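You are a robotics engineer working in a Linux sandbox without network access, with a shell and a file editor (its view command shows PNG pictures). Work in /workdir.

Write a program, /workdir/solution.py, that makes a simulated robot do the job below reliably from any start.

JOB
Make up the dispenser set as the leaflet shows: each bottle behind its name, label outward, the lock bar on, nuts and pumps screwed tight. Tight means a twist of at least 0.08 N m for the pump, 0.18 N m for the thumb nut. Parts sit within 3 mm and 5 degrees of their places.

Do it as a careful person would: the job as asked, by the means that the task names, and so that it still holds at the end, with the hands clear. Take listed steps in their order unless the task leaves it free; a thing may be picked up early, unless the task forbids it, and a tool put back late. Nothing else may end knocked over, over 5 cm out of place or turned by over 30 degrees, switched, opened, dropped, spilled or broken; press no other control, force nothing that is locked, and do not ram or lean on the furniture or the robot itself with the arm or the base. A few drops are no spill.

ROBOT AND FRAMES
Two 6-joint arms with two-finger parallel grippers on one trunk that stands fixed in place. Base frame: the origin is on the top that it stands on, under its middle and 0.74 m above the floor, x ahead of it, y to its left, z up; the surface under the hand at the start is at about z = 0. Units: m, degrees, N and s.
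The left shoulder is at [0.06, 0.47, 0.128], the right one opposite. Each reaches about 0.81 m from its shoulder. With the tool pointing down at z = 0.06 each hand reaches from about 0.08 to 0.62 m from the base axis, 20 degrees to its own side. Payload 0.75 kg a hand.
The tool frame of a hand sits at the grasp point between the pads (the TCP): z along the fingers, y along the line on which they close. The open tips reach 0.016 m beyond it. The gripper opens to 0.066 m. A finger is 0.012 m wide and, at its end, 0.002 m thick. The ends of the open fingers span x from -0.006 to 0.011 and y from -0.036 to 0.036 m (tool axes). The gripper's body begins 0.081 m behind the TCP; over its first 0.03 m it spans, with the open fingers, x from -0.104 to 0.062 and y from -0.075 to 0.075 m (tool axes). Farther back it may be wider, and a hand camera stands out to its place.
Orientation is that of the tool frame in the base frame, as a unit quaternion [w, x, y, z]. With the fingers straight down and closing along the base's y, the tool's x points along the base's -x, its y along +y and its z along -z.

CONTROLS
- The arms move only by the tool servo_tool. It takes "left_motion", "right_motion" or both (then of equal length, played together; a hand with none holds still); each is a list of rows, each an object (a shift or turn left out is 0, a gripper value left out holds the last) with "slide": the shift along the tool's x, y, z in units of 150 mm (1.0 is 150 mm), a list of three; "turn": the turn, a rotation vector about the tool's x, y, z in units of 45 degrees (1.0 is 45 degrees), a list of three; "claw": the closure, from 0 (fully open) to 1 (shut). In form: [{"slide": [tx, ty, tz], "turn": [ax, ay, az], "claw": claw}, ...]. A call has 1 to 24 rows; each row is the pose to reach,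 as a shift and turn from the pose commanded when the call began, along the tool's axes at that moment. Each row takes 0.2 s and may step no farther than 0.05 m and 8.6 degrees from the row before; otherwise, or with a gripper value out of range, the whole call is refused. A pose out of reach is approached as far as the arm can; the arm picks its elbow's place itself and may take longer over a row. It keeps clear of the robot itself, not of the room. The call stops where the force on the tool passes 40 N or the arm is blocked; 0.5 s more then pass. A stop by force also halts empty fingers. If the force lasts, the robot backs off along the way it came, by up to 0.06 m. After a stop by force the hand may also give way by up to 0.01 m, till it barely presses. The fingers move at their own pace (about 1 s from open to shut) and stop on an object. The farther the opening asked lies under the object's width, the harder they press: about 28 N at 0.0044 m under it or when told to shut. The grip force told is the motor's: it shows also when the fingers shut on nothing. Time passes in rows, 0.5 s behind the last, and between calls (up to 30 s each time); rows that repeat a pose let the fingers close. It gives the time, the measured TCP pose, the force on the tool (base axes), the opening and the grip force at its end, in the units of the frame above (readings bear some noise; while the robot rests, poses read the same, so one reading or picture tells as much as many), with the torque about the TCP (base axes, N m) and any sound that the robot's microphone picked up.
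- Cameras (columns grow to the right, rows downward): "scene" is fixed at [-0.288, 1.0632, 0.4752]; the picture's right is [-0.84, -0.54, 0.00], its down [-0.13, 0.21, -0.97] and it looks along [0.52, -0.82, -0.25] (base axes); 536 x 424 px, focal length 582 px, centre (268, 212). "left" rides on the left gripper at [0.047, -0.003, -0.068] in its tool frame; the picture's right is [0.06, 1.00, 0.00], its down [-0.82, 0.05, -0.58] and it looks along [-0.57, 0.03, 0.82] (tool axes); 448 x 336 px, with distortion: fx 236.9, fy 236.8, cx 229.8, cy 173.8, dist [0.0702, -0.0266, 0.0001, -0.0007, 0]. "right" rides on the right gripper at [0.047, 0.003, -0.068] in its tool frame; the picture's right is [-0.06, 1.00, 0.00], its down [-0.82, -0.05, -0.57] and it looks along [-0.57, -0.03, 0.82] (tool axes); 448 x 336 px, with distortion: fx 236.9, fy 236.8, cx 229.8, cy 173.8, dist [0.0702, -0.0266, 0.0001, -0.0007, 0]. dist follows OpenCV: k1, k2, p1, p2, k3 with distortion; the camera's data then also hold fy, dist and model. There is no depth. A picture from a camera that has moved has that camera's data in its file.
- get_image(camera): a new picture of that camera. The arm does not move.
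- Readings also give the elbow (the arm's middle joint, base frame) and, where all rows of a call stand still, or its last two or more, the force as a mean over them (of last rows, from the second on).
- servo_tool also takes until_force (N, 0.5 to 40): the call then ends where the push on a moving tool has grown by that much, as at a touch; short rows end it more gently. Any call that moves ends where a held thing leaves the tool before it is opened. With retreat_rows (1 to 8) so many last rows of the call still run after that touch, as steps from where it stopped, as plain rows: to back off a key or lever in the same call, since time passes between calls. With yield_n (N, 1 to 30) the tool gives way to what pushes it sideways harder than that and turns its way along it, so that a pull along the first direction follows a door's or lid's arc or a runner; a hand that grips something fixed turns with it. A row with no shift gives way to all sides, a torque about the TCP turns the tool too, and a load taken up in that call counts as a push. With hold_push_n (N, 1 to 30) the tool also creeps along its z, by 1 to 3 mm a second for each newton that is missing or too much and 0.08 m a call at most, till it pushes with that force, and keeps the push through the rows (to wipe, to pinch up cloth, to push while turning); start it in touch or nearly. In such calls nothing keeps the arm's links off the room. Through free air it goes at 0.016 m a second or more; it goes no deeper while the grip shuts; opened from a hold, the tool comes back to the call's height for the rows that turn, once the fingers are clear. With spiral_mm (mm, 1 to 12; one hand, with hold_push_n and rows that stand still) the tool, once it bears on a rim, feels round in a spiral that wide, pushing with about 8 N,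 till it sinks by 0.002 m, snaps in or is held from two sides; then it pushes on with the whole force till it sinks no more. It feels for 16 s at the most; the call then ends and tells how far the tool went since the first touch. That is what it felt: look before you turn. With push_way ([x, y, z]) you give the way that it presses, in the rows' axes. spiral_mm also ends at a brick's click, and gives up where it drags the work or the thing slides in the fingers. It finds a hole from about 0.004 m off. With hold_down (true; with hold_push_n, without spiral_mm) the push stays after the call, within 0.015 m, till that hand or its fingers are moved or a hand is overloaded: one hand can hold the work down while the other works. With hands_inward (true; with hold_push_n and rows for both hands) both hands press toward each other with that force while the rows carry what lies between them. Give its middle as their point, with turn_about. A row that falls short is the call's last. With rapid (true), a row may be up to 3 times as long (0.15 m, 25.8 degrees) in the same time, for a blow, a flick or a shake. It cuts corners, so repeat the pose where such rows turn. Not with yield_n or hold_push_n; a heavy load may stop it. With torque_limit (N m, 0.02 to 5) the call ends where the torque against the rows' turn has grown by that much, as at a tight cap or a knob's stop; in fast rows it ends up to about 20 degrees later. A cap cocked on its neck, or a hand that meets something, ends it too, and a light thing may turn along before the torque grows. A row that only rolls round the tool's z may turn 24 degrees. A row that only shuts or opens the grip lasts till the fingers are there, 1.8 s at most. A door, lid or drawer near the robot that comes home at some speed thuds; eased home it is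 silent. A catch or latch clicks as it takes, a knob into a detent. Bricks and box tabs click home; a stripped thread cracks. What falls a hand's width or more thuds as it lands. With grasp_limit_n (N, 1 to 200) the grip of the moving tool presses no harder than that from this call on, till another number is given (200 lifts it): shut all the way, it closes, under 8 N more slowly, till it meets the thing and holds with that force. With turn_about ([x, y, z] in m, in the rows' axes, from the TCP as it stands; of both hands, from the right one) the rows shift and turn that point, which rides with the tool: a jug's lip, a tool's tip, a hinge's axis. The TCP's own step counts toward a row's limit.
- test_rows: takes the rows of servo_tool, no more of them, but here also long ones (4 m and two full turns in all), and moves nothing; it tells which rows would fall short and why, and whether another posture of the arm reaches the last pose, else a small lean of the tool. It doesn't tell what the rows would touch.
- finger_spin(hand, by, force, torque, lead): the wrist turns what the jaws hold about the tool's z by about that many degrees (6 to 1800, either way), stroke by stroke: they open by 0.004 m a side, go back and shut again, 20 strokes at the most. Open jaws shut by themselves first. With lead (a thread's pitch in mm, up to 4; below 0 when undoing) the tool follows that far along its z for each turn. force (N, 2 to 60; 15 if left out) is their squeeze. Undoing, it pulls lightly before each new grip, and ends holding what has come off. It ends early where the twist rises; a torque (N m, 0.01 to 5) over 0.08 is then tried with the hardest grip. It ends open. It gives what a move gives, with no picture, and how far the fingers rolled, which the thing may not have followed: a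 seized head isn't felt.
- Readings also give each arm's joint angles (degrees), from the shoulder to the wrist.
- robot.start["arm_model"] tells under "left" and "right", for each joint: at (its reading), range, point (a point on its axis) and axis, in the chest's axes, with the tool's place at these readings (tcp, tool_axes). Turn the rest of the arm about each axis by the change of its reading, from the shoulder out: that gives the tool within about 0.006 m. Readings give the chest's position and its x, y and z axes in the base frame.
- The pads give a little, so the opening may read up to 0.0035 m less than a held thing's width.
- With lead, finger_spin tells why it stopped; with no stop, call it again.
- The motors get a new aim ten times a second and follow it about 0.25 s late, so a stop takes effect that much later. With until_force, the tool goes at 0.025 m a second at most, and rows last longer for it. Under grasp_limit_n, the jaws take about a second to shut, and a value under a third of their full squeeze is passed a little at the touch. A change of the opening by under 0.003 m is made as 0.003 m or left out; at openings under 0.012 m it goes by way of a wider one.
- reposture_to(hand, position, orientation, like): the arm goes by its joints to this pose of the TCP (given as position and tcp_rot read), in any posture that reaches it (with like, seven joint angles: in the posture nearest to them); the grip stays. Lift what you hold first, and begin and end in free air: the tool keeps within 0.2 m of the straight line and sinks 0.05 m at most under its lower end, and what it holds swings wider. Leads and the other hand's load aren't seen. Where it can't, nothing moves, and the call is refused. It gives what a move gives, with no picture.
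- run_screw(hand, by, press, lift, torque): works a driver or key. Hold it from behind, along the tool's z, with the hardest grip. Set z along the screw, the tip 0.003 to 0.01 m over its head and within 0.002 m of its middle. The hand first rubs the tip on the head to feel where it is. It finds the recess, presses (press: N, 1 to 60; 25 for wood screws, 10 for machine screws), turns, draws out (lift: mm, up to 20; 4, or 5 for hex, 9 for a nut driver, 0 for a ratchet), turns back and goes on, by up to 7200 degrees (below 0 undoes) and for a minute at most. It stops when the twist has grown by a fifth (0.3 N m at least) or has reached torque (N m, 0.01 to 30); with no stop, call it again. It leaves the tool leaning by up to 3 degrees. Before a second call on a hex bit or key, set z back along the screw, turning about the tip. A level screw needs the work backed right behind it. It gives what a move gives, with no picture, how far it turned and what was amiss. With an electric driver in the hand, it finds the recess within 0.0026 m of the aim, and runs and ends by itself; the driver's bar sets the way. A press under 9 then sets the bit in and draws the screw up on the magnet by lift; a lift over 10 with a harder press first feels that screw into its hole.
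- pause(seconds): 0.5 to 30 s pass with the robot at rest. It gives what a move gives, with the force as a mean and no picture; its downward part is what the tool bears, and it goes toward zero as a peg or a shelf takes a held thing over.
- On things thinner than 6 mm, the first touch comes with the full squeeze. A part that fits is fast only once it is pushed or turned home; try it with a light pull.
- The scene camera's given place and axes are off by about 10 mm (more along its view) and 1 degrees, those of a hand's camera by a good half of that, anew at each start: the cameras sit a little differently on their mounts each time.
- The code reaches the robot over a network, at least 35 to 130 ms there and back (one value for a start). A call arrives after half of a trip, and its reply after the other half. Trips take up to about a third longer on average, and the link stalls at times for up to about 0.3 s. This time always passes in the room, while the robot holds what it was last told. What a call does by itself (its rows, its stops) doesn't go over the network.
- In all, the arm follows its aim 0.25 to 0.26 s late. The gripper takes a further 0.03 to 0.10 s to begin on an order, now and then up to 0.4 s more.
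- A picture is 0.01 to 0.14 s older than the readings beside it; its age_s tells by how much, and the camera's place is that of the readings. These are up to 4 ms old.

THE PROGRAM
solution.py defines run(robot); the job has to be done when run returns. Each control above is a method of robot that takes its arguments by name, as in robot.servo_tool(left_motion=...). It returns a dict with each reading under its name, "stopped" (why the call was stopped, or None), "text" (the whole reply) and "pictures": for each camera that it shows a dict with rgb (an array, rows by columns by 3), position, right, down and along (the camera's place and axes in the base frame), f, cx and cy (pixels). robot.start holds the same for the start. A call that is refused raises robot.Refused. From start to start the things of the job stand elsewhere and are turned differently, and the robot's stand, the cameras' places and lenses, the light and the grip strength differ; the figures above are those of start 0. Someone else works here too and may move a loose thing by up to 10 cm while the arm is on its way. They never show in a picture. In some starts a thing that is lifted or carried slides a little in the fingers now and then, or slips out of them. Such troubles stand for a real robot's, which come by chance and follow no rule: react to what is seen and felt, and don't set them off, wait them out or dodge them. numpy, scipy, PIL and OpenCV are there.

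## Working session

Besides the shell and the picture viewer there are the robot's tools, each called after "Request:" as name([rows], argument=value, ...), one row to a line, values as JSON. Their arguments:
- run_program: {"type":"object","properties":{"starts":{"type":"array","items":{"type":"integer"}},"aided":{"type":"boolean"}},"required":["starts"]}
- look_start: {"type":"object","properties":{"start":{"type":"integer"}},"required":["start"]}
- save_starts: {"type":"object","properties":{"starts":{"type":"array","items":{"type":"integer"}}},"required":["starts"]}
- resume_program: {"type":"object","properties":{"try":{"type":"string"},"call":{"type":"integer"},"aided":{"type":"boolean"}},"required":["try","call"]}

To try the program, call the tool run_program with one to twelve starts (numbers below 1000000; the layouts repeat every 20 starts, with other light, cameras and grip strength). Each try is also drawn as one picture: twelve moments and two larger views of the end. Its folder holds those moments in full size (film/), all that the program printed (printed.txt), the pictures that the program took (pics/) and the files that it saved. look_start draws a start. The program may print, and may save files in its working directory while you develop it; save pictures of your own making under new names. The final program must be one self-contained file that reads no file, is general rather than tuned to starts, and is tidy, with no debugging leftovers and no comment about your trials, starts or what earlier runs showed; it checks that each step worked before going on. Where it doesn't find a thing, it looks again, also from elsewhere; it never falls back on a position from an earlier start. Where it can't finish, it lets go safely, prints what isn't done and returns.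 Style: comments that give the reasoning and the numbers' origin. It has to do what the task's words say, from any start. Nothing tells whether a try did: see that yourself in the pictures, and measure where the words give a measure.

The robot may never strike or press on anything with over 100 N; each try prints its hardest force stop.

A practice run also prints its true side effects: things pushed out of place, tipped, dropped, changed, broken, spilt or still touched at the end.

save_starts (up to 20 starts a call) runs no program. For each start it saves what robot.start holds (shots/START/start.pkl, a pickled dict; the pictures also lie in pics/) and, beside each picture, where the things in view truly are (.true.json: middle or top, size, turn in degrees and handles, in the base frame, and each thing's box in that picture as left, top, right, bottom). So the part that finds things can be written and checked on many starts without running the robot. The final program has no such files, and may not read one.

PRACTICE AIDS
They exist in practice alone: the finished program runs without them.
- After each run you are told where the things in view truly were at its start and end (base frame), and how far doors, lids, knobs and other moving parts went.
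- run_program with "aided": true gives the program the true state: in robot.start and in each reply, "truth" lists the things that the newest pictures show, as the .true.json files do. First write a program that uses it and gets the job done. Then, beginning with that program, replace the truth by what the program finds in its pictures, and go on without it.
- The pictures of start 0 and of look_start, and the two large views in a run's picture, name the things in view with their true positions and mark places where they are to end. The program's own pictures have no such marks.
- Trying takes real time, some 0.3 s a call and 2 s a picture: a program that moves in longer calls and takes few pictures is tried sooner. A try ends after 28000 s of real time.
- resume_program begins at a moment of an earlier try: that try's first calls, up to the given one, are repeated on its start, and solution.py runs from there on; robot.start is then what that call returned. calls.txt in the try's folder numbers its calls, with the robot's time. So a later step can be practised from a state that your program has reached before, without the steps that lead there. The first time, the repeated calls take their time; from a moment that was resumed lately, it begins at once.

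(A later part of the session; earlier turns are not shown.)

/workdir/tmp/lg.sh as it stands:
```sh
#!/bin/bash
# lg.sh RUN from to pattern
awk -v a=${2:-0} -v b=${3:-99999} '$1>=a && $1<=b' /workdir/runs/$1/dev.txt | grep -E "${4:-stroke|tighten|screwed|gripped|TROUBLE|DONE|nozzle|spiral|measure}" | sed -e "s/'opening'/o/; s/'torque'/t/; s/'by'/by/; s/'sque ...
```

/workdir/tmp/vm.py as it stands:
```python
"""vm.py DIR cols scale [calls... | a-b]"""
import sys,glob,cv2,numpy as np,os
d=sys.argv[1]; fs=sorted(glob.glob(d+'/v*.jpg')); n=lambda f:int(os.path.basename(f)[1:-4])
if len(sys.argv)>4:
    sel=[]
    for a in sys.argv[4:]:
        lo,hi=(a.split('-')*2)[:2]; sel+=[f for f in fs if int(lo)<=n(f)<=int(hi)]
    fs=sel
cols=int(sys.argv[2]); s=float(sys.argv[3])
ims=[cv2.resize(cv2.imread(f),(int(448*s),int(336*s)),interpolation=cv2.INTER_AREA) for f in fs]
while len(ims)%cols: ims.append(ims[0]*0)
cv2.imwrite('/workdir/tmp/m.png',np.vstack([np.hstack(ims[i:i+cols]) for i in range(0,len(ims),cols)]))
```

View /workdir/tmp/m.png

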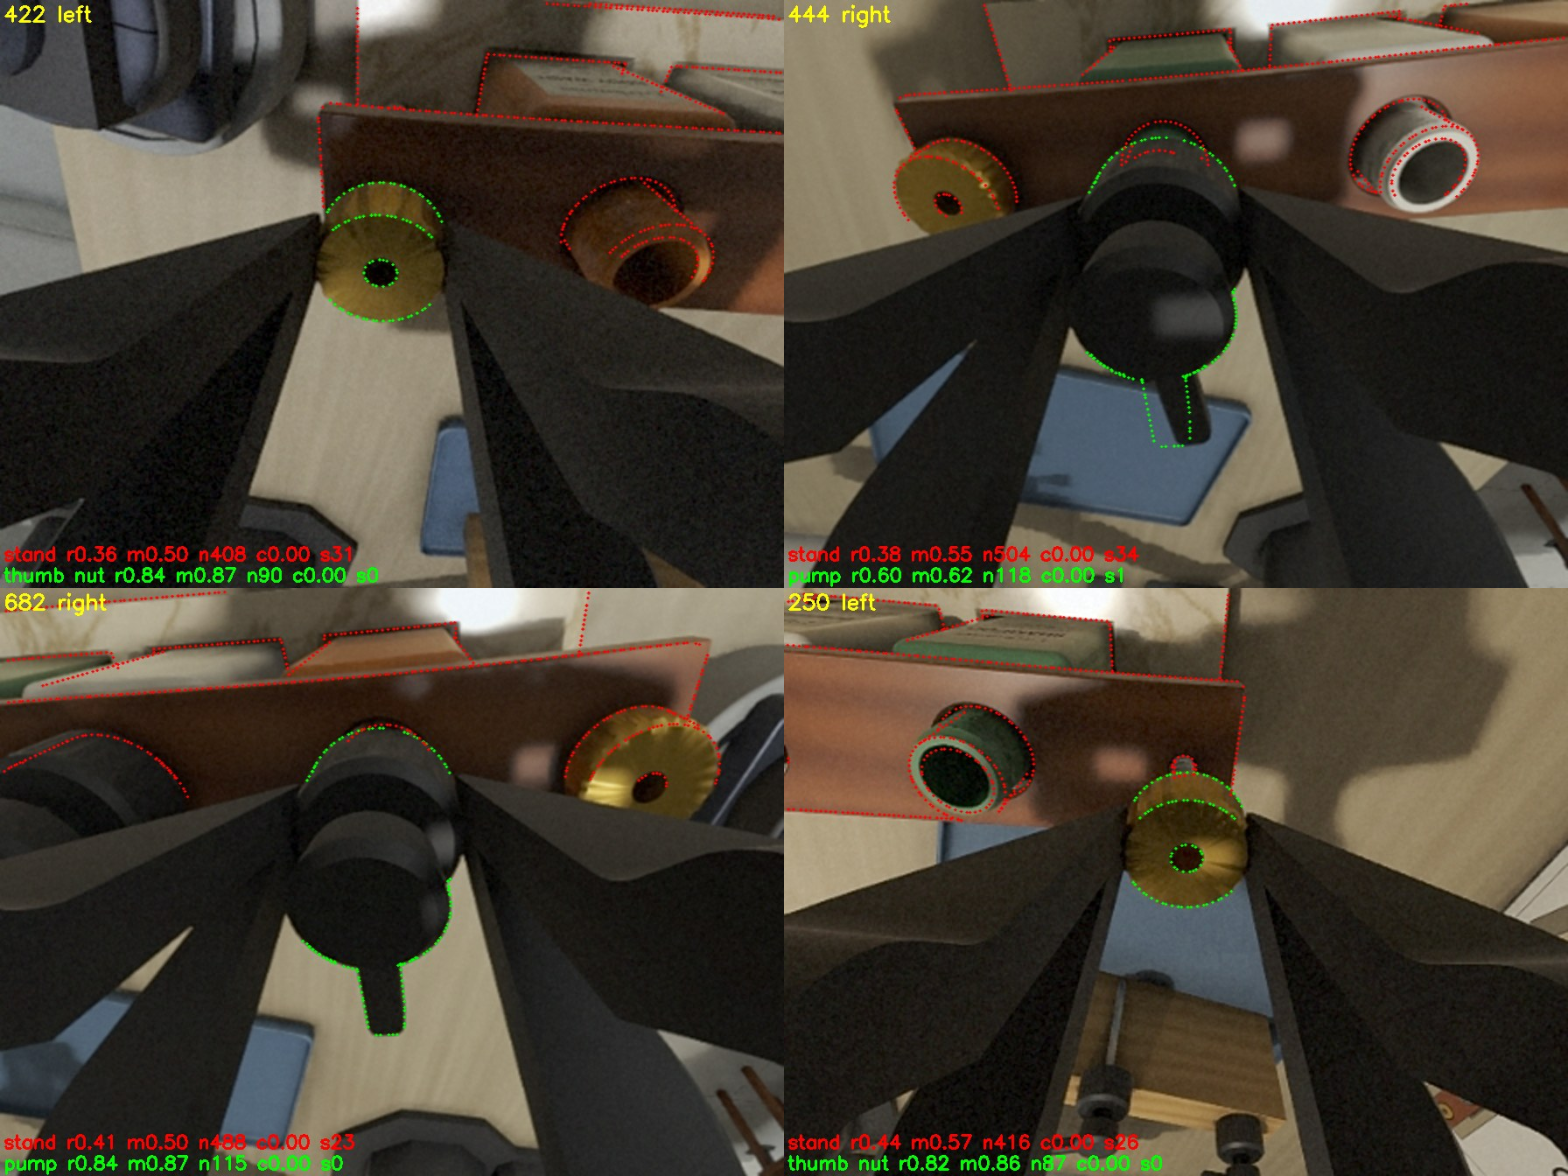

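```bash
cd /workdir && tmp/lg.sh 050_start200 497 554 . 250 | grep -v "pushed\|hold {" | cut -c1-175 | awk '!/cannot reach/ || n++<1' | grep -v unreachable | tail -62; python3 tmp/vm.py runs/050_start200 4 0.9 496 504-517
```

```text
508 hunted {name: pump, at: [377.4 -343.1 33.6] yaw 175.8 tilt 70.5}
508 measure {off: [[165.5, -366.6, -87.6]], turn: [6.1, 109.4, -0.3]}
508 TROUBLE {text: there is no way to take the pump}
509 l go [184.6 126.3 286.8] hd -70 lean 15 off [-0.2 0.9 -8.2] [1.4 0.3 0.2] F [-1.5 5.0 -3.6] lag [-0.1 -0.2 -1.2 0.2 -0.2 -0.6] mv [41.4 2.1 -9.7 -0.9 -7.1 -28.4] 
510    l OK  stand r0.73 m0.73 n616 c0.00 s2 [228.3 6.6 0.1] yaw 8.0 tilt 0.1
511 l go [330.0 320.0 240.0] hd -0 lean 0 off [-4.7 0.9 -6.2] [0.4 0.9 -0.2] F [-3.6 2.1 -1.4] lag [-0.3 -0.2 -1.0 0.0 0.3 0.3] mv [-41.4 -2.1 10.0 0.8 6.8 28.5] 
512 r go [312.2 -372.6 205.6] hd 21 lean 12 off [-0.4 -0.8 -4.5] [-0.3 1.0 -0.0] F [1.7 0.4 1.9] lag [0.2 -0.5 0.1 -0.2 -0.3 0.3] mv [4.0 -12.0 4.3 -10.5 2.3 60.4] 
513    examine pump [378.6 -342.4 32.2] yaw 170.9 tilt 70.4 r0.58/v0.5
514 r go [359.8 -309.5 173.4] hd -44 lean 12 off [-1.7 -1.9 -5.9] [-0.5 1.0 -0.3] F [-2.6 -1.3 -1.3] lag [0.3 -0.2 -1.0 -0.3 0.1 0.3] mv [13.9 19.9 -12.3 -12.0 2.4 81.9] 
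515    examine pump [413.4 -309.4 18.0] yaw 178.9 tilt 84.6 r0.51/v0.6 r0.00/v0.0
516 r go [411.8 -352.3 173.5] hd 69 lean 12 off [-2.1 0.9 -6.4] [-0.5 0.9 0.4] F [-4.7 0.2 -1.0] lag [-0.4 -0.3 -1.0 0.4 -0.0 -0.3] mv [-21.4 3.0 -3.5 22.1 -4.3 -139.9] 
517    examine pump [446.6 -344.6 35.7] yaw -167.1 tilt 76.0 r0.61/v0.5 r0.00/v0.0 r0.59/v0.4
517 hunted {name: pump, at: [446.6 -344.6 35.7] yaw -167.1 tilt 76.0}
517 measure {off: [[233.7, -377.8, -85.7]], turn: [2.0, 104.2, -4.8]}
517 TROUBLE {text: there is no way to take the pump}
518 l go [184.6 126.4 286.8] hd -70 lean 15 off [0.9 1.1 -7.5] [1.4 0.4 0.0] F [-1.4 4.8 -3.6] lag [0.3 -0.2 -0.9 -0.1 -0.4 -0.2] mv [41.0 2.3 -10.3 -0.6 -6.6 -28.8] 
519    l OK  stand r0.71 m0.72 n615 c0.00 s1 [228.1 6.1 0.4] yaw 8.0 tilt 0.1
520 l go [330.0 320.0 240.0] hd -0 lean 0 off [-3.3 3.1 -5.2] [0.5 0.7 -0.3] F [-3.0 1.8 -0.9] lag [0.0 -0.1 -0.9 0.3 0.3 0.7] mv [-41.5 -2.2 10.0 0.4 6.7 28.3] 
521 r go [380.0 -369.3 205.6] hd 17 lean 12 off [0.2 -1.8 -6.1] [-0.3 1.3 -0.2] F [2.4 -0.2 2.5] lag [0.4 -0.6 0.2 -0.1 -0.4 0.2] mv [3.6 -10.3 4.9 -10.1 0.4 58.0] 
522    examine pump [446.5 -344.0 40.3] yaw -176.7 tilt 77.5 r0.61/v0.5
523 r go [430.4 -309.5 173.4] hd -48 lean 12 off [-2.1 -2.5 -7.9] [-0.5 1.0 -0.3] F [-5.4 -3.0 -1.7] lag [0.3 -0.1 -1.4 -0.1 0.3 0.2] mv [11.8 18.7 -15.1 -12.0 5.6 79.2] 
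524    examine pump [481.3 -308.7 25.1] yaw 119.8 tilt 83.8 r0.48/v0.6 r0.00/v0.0
525 r go [477.3 -350.3 173.5] hd 65 lean 12 off [-3.2 0.8 -8.2] [-0.5 1.3 0.0] F [-6.8 -0.4 -2.5] lag [-0.4 -0.2 -1.2 0.3 -0.1 -0.7] mv [-17.2 3.0 -4.2 21.6 -3.2 -134.7] 
526    examine pump [480.1 -308.5 27.7] yaw 117.0 tilt 82.2 r0.00/v0.0 r0.49/v0.6 r0.00/v0.0
527 r go [450.0 -316.5 173.4] hd 10 lean 12 off [-1.0 -2.2 -9.4] [-0.4 1.5 -0.3] F [6.2 1.9 1.2] lag [0.4 -1.4 -0.1 -0.3 -0.2 0.4] mv [10.5 -5.2 7.2 -12.4 -6.4 68.7] 
528    examine pump [497.5 -298.2 27.0] yaw 37.1 tilt 80.7 r0.58/v0.6 r0.00/v0.0 r0.44/v0.9 r0.00/v0.0
529 r go [409.5 -276.0 205.6] hd -53 lean 12 off [-0.4 -2.4 -6.7] [-0.4 0.7 -0.4] F [1.6 1.2 2.2] lag [0.3 -0.2 -0.5 -0.1 0.3 0.1] mv [12.2 1.9 -9.1 -9.2 17.6 75.3] 
530    examine pump [535.2 -275.1 24.3] yaw -39.1 tilt 79.0 r0.60/v0.8
531 r go [503.9 -257.9 173.5] hd -44 lean 12 off [-3.6 1.2 -10.1] [-0.7 1.0 0.1] F [-7.6 -3.9 -2.4] lag [-0.5 -0.1 -1.6 0.2 0.2 -0.7] mv [-4.2 17.5 -19.1 0.3 -0.8 -13.1] 
532    examine pump [538.8 -274.5 25.3] yaw -22.3 tilt 79.0 r0.51/v1.0 r0.60/v0.8
533 r go [520.7 -331.4 173.5] hd 66 lean 12 off [-0.3 0.6 -13.4] [-0.5 1.3 0.1] F [8.4 2.2 2.0] lag [-0.3 -1.6 -0.3 0.3 0.4 -0.4] mv [-17.6 -4.6 7.7 21.1 -7.2 -129.6] 
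534    examine pump [542.7 -302.0 22.0] yaw -59.7 tilt 67.2 r0.38/v1.0 r0.46/v1.0 r0.36/v0.3
535 r go [383.7 -308.2 205.6] hd 27 lean 12 off [-0.1 -1.6 -10.2] [-0.6 1.5 0.0] F [3.4 0.7 1.4] lag [0.3 -0.7 -0.2 -0.2 -0.1 0.4] mv [13.3 -26.6 28.3 -9.4 -6.3 53.8] 
536    examine pump [416.7 -188.1 22.8] yaw 46.7 tilt 76.7 r0.62/v0.4
537 r go [390.6 -164.5 154.1] hd -28 lean 12 off [-1.2 -2.7 -8.7] [-0.7 0.9 -0.4] F [1.5 0.8 2.8] lag [0.2 -0.2 -0.5 -0.3 0.2 0.2] mv [21.4 23.0 -19.9 -11.7 5.6 78.3] 
538    examine pump [426.1 -183.1 13.5] yaw 66.6 tilt 86.6 r0.31/v0.9 r0.62/v0.4
539 r go [434.8 -229.5 149.2] hd 82 lean 12 off [-1.9 -0.5 -8.6] [-0.7 1.1 0.3] F [1.1 0.9 2.6] lag [-0.1 -0.5 -0.0 0.2 -0.2 -0.2] mv [-19.2 -3.1 5.3 21.7 -6.3 -134.4] 
540    examine pump [465.5 -184.8 18.4] yaw -179.7 tilt 89.0 r0.46/v0.9 r0.37/v0.9 r0.44/v0.3
541 r go [375.3 -430.6 205.6] hd 7 lean 12 off [-0.8 0.4 -6.9] [-0.0 1.3 0.5] F [1.9 0.5 1.7] lag [0.1 -0.4 -0.0 -0.3 -0.1 0.6] mv [-21.4 -28.6 22.8 -9.9 0.7 55.8] 
542    examine pump [509.7 -364.4 2.9] yaw -173.2 tilt 18.9 r0.54/v0.9
543 r go [481.9 -332.9 173.4] hd -52 lean 12 off [-1.3 -1.3 -10.3] [-0.3 1.4 -0.2] F [-5.7 -3.5 -2.1] lag [0.3 -0.5 -1.0 -0.4 0.3 0.4] mv [15.8 30.0 -29.3 -11.6 8.5 77.6] 
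544    examine pump [468.7 -369.5 35.6] yaw 155.5 tilt 73.1 r0.49/v0.7 r0.38/v0.7
545 r go [459.3 -407.2 174.9] hd 59 lean 12 off [-1.6 1.1 -9.4] [-0.2 1.4 0.2] F [6.0 1.8 2.1] lag [-0.3 -1.3 -0.1 0.2 -0.1 -0.4] mv [-18.7 -10.1 13.4 21.5 -7.3 -133.9] 
546    examine pump [481.5 -347.1 29.3] yaw 67.6 tilt 85.4 r0.57/v0.4 r0.00/v0.0 r0.33/v0.2
547 r go [451.0 -351.1 173.4] hd 6 lean 12 off [-0.4 -1.7 -10.3] [-0.1 1.3 -0.5] F [6.6 1.4 0.7] lag [0.5 -1.4 -0.2 -0.4 0.2 0.3] mv [13.4 -1.9 2.8 -12.4 -5.9 69.9] 
548    examine pump [162.6 -2.9 120.7] yaw 8.0 tilt 0.1 r0.00/v0.0 r0.00/v0.0 r0.00/v0.0 r0.00/v0.0
549 r go [292.3 -355.0 205.6] hd 85 lean 12 off [-2.1 -0.2 -6.3] [-0.6 1.3 0.6] F [3.5 2.1 2.3] lag [-0.2 -0.3 -0.2 0.1 -0.3 0.0] mv [0.2 -25.3 19.3 13.6 13.2 -82.1] 
550    examine pump [238.3 -272.0 15.3] yaw 172.2 tilt 88.7 r0.51/v0.7
551 r go [200.6 -230.3 149.7] hd -35 lean 12 off [-0.2 -0.8 -5.3] [-0.5 0.6 -0.3] F [1.2 0.5 2.4] lag [0.3 -0.3 -0.0 -0.4 0.3 0.3] mv [49.7 10.4 1.3 -22.9 -5.0 174.9] 
552    examine pump [162.6 -2.9 120.7] yaw 8.0 tilt 0.1 r0.00/v0.0 r0.00/v0.0
553 CALL servo_tool {} t 1220.1 the right upper arm leant on something, up to 36 N | hardest press of base, trunk or arm so far: 35 N | stops so far: 1 | stopped in row 6 (rig
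553 r go [227.4 -464.9 205.6] hd 32 lean 12 off [-23.8 187.2 1.2] [-5.6 6.1 -51.2] F [-0.2 -2.3 -2.6] lag [0.0 -0.0 -0.0 -0.0 0.0 0.0] mv [-9.2 -9.4 -4.1 5.3 13.1 -28.2] stopp
553 TROUBLE {text: the right arm was stopped: stopped in row 6 (right hand): the arm was blocked (upper arm on something outsi}
554 CALL reposture_to {hand: right, position: [0.2096015117120672, -0.29039716318545317, 0.20671855283748736], orientation: [0.06702794744721682, 0.15303326884865426, 0.982188
554 TROUBLE {text: the right hand cannot reach [ 0.204 -0.278  0.212]}
554 left zeros [-1.4 -0.2 0.2 1.1 0.9 -1.2] mount [4.2 -2.2 1.4] sag [0.0 -0.0 -0.0 0.0 -0.0 -0.0]
554 right zeros [-0.8 -0.4 -0.3 4.4 -2.2 0.4] mount [-8.7 -6.4 3.7] sag [0.0 -0.0 -0.0 -0.0 0.0 0.0]
554 stand [228.2 6.2 0.4] yaw 8.0 tilt 0.1
554 pump [479.4 -326.8 95.6] yaw -92.3 tilt 0.1
554 pump [303.4 -326.1 96.7] yaw -89.5 tilt 0.3
554 pump rack [395.4 -327.6 -3.2] yaw 179.4 tilt 0.2
554 real 1114 cpu 300
```

View /workdir/tmp/m.png

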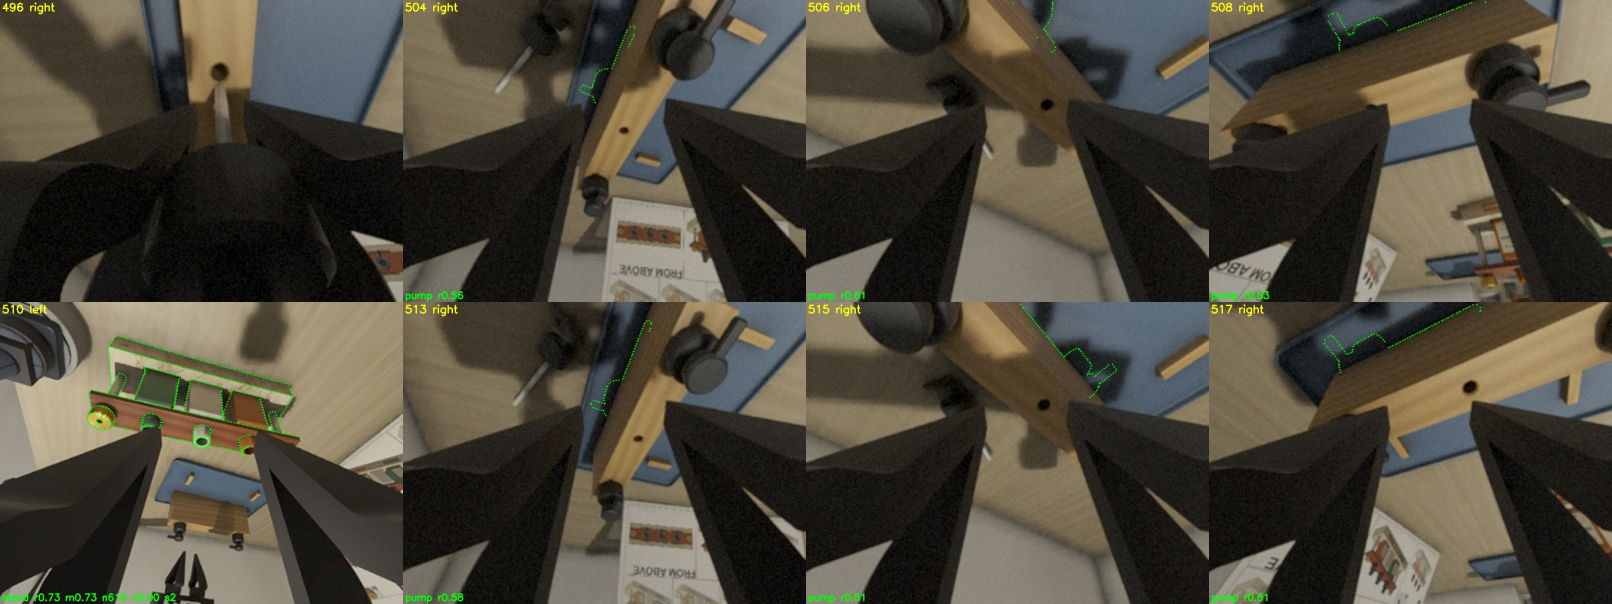

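```bash
cd /workdir && wc -l dev/s*.py && cat build.py && cat dev/s00_head.py dev/s10_shapes.py
```

```text
    91 dev/s00_head.py
   189 dev/s10_shapes.py
   212 dev/s20_view.py
    87 dev/s30_parts.py
   117 dev/s40_belief.py
   371 dev/s50_arm.py
   238 dev/s60_scene.py
    59 dev/s70_moves.py
   168 dev/s80_stand.py
    70 dev/s82_search.py
   209 dev/s84_hands.py
    88 dev/s85_salvage.py
    88 dev/s86_bottles.py
    23 dev/s88_bar.py
   254 dev/s90_nuts.py
    85 dev/s95_job.py
  2349 total
"""python3 build.py [final] [extra.py] [RUN CALL]: joins dev/sNN_*.py into solution.py.
With RUN and CALL the job's state at that call is embedded; extra.py then defines resume(job)."""
import glob,sys,re,os,io,pickle,base64,zlib
src=''.join(open(f).read() for f in sorted(glob.glob('/workdir/dev/s[0-9][0-9]_*.py')))
if 'final' in sys.argv:
    src=''.join(l for l in src.splitlines(True) if not l.rstrip().endswith('#DEV'))
else:
    src+=''.join(open(a).read() for a in sys.argv[1:] if a.endswith('.py'))
    rest=[a for a in sys.argv[1:] if not a.endswith('.py')]
    if rest:
        import replay
        d,n=os.path.abspath('runs/'+rest[0]),int(rest[1]); cache=f'{d}/state{n}.bin'
        if not os.path.exists(cache): open(cache,'wb').write(replay.state_at(d,n))
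        src+='''
_STATE=%r
def run(robot):
    import io,base64,zlib
    class U(pickle.Unpickler):
        def persistent_load(s,n): return robot if n=='robot' else None if n=='none' else globals().get(n) or globals()['Job']
    job=U(io.BytesIO(zlib.decompress(base64.b64decode(_STATE)))).load(); _Dev.scene=job; _Dev.calls=%d
    job.__class__=[c for c in globals().values() if isinstance(c,type) and issubclass(c,Scene)][-1]
    for a in job.arms: a.take(robot.start)
    resume(job)
'''%(base64.b64encode(zlib.compress(open(cache,'rb').read())).decode(),n)
    src+=open('/workdir/dev/devlog.py').read()
compile(src,'solution.py','exec'); open('/workdir/solution.py','w').write(src); print(len(src.splitlines()),'lines')
"""Make up the dispenser set."""
import itertools
import re

import cv2
import numpy as np
from scipy.spatial.transform import Rotation

MM = 0.001
DEG = np.pi / 180
UP = np.array([0.0, 0.0, 1.0])


class Trouble(Exception):
    """A step did not work out; the caller may try it again."""


# ---------------------------------------------------------------- poses (4 x 4)

def mm(*values):
    return np.array(values, float) * MM


def pose(shift=(0, 0, 0), turn=(0, 0, 0)):
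    """The pose with this origin and this rotation vector (radians)."""
    T = np.eye(4)
    T[:3, :3] = cv2.Rodrigues(np.array(turn, float))[0]
    T[:3, 3] = shift
    return T


def upright(x, y, z, yaw):
    return pose((x, y, z), (0, 0, yaw))


def inverse(T):
    back = np.eye(4)
    back[:3, :3] = T[:3, :3].T
    back[:3, 3] = -T[:3, :3].T @ T[:3, 3]
    return back


def carry(T, points):
    return np.asarray(points, float) @ T[:3, :3].T + T[:3, 3]


def six(T):
    """Shift and rotation vector of a pose, as six numbers."""
    return np.r_[T[:3, 3], Rotation.from_matrix(T[:3, :3]).as_rotvec()]


def unsix(v):
    return pose(v[:3], v[3:])


def adjoint(T):
    """Takes a small motion (shift, turn) given in frame T into T's parent frame."""
    R, (x, y, z) = T[:3, :3], T[:3, 3]
    A = np.zeros((6, 6))
    A[:3, :3] = A[3:, 3:] = R
    A[:3, 3:] = np.array([[0, -z, y], [z, 0, -x], [-y, x, 0]]) @ R
    return A


def spread_of(shift, turn):
    """Covariance of a pose from its deviations in mm and degrees, one or three of each."""
    return np.diag(np.r_[np.ones(3) * shift * MM, np.ones(3) * turn * DEG] ** 2)


def yaw_of(T):
    return np.arctan2(T[1, 0], T[0, 0])


def tilt_of(T):
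    return np.arccos(np.clip(T[2, 2], -1, 1))


def wrap(angle, period=2 * np.pi):
    return (angle + period / 2) % period - period / 2


def heading_of(v):
    return np.arctan2(v[1], v[0])


def length(v):
    return float(np.linalg.norm(v))


def unit(v):
    return np.asarray(v, float) / (length(v) + 1e-12)


# ---------------------------------------------------------------- shapes
# A shape gives the edges that it shows to an eye, as rows of point, tangent and
# the direction in which the picture has to get darker across it (0 if either),
# tells which points it hides from that eye, and has a skin of points about 5 mm
# apart, by which the hands keep clear of it.

def spaced(low, high, step=5 * MM):
    return np.linspace(low, high, int(np.ceil((high - low) / step)) + 1)


def stroke(a, b, dark=(0, 0, 0)):
    a, b = np.array(a, float), np.array(b, float)
    count = max(2, int(length(b - a) / (0.7 * MM)))
    rows = np.empty((count, 9))
    rows[:, :3] = a + np.outer((np.arange(count) + 0.5) / count, b - a)
    rows[:, 3:6] = (b - a) / count
    rows[:, 6:] = dark
    return rows


def circle(x, y, z, radius, dark=0):
    """A level circle; dark is 1 where its inside is the darker, -1 its outside."""
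    count = max(24, int(2 * np.pi * radius / (0.7 * MM)))
    a = np.arange(count) * 2 * np.pi / count
    out = np.c_[np.cos(a), np.sin(a), 0 * a]
    along = np.cross(UP, out) * 2 * np.pi * radius / count
    return np.c_[out * radius + (x, y, z), along, -dark * out]


def outline(corners, dark=0):
    """A closed line through the corners, with dark as for a circle."""
    corners = np.array(corners, float)
    middle = corners.mean(0)
    return np.vstack([stroke(a, b, dark * unit(middle - (a + b) / 2))
                      for a, b in zip(corners, np.roll(corners, -1, 0))])


class Mark:
    """Edges on a face, seen only from the side that the face looks to."""

    def __init__(self, rows, facing=UP):
        self.rows, self.facing = rows, np.array(facing, float)
        self.skin = np.empty((0, 3))

    def edges(self, eye):
        sight = eye - self.rows[:, :3]
        # Under 7 degrees of slant a face's edges run together in the picture.
        return self.rows[sight @ self.facing > 0.12 * np.linalg.norm(sight, axis=1)]

    def hides(self, eye, points):
        return np.zeros(len(points), bool)


class Block:
    """A box. With rounded edges only its outline shows sharply."""

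    def __init__(self, low, high, rounding=0.0, sunk=0.0):
        self.low, self.high = np.array(low, float), np.array(high, float)
        self.rounding = rounding
        self.sunk = sunk        # marks this deep under the top are still in sight
        grid = np.array(list(itertools.product(*map(spaced, self.low, self.high))))
        self.skin = grid[((grid == self.low) | (grid == self.high)).any(1)]

    def edges(self, eye):
        found = [np.empty((0, 9))]
        r = self.rounding
        ends = (self.low + r, self.high - r)
        for k in range(3):
            i, j = (k + 1) % 3, (k + 2) % 3
            for si, sj in itertools.product((0, 1), repeat=2):
                a = ends[0].copy()
                a[i], a[j] = ends[si][i], ends[sj][j]
                b = a.copy()
                b[k] = ends[1][k]
                out = np.zeros(3)
                out[i], out[j] = 2 * si - 1, 2 * sj - 1
                sight = eye - a
                seen = int(sight[i] * out[i] > r) + int(sight[j] * out[j] > r)
                if seen == 0 or (r and seen == 2):
                    continue
                if r:
                    sight[k] = 0
                    side = unit(np.cross(np.eye(3)[k], sight))
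                    side *= np.sign(side @ out)
                    a, b = a + r * side, b + r * side
                found.append(stroke(a, b))
        return np.vstack(found)

    def hides(self, eye, points):
        shrink = 0.3 * MM + 0.3 * self.rounding
        with np.errstate(divide="ignore", invalid="ignore"):
            t0 = (self.low + shrink - eye) / (points - eye)
            t1 = (self.high - shrink - self.sunk * UP - eye) / (points - eye)
        enter, leave = np.minimum(t0, t1).max(1), np.maximum(t0, t1).min(1)
        return (enter < leave) & (enter < 1) & (leave > 0)


class Plate(Block):
    """A box with upright holes, each given as x and radius, along its middle line."""

    def __init__(self, low, high, rounding, holes):
        super().__init__(low, high, rounding)
        self.holes = holes
        self.rims = [circle(x, 0, self.high[2], radius) for x, radius in holes]

    def edges(self, eye):
        return np.vstack([super().edges(eye)] + self.rims)

    def hides(self, eye, points):
        hidden, ray = super().hides(eye, points), points - eye
        with np.errstate(divide="ignore", invalid="ignore"):
            crossings = [eye + ray * np.minimum((z - eye[2]) / ray[:, 2:], 1)
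                         for z in (self.low[2], self.high[2])]
        for x, radius in self.holes:
            off = [np.hypot(at[:, 0] - x, at[:, 1]) for at in crossings]
            hidden &= np.maximum(*off) > radius
        return hidden


class Rod:
    """An upright cylinder; rims names the end circles that show as edges."""

    def __init__(self, x, y, radius, foot, top, rims=("foot", "top"), dark=0):
        self.at, self.radius = np.array([x, y]), radius
        self.foot, self.top, self.dark = foot, top, dark
        self.rims = [circle(x, y, getattr(self, rim), radius) for rim in rims]
        self.skin = np.vstack([circle(x, y, z, radius)[::6, :3] for z in spaced(foot, top)])

    def edges(self, eye):
        found = [np.empty((0, 9))] + self.rims
        sight = eye[:2] - self.at
        if length(sight) > 1.5 * self.radius:
            for sign in (-1, 1):
                a = np.arctan2(sight[1], sight[0]) + sign * np.arccos(self.radius / length(sight))
                out = np.array([np.cos(a), np.sin(a), 0])
                x, y = self.at + self.radius * out[:2]
                found.append(stroke((x, y, self.foot), (x, y, self.top), -self.dark * out))
        return np.vstack(found)

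    def hides(self, eye, points):
        ray, start = points - eye, eye[:2] - self.at
        a = (ray[:, :2] ** 2).sum(1) + 1e-12
        b = ray[:, :2] @ start
        room = b * b - a * (start @ start - (self.radius - 0.2 * MM) ** 2)
        root = np.sqrt(np.maximum(room, 0))
        with np.errstate(divide="ignore", invalid="ignore"):
            t0 = (self.foot + 0.1 * MM - eye[2]) / ray[:, 2]
            t1 = (self.top - 0.1 * MM - eye[2]) / ray[:, 2]
        enter = np.maximum((-b - root) / a, np.minimum(t0, t1))
        leave = np.minimum((-b + root) / a, np.maximum(t0, t1))
        return (room > 0) & (enter < leave) & (enter < 1) & (leave > 0)


class Group:
    """Shapes that stand together at a pose. With shows off they only hide."""

    def __init__(self, shapes, at=None, shows=True):
        self.shapes, self.shows = list(shapes), shows
        self.at = np.eye(4) if at is None else at
        self.back = inverse(self.at)

    @property
    def skin(self):
        return carry(self.at, np.vstack([shape.skin for shape in self.shapes]))

    def edges(self, eye):
        if not self.shows:
            return np.empty((0, 9))
        eye = carry(self.back, eye)
        rows = np.vstack([shape.edges(eye) for shape in self.shapes])
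        turn = self.at[:3, :3].T
        return np.c_[carry(self.at, rows[:, :3]), rows[:, 3:6] @ turn, rows[:, 6:] @ turn]

    def hides(self, eye, points):
        eye, points = carry(self.back, eye), carry(self.back, points)
        hidden = np.zeros(len(points), bool)
        for shape in self.shapes:
            hidden |= shape.hides(eye, points)
        return hidden


class Outline(Group):
    """Shapes of one dark colour, of which only the edges against the background show."""

    def edges(self, eye):
        rows = super().edges(eye)
        return rows[~self.hides(eye, 2 * rows[:, :3] - eye)]
```

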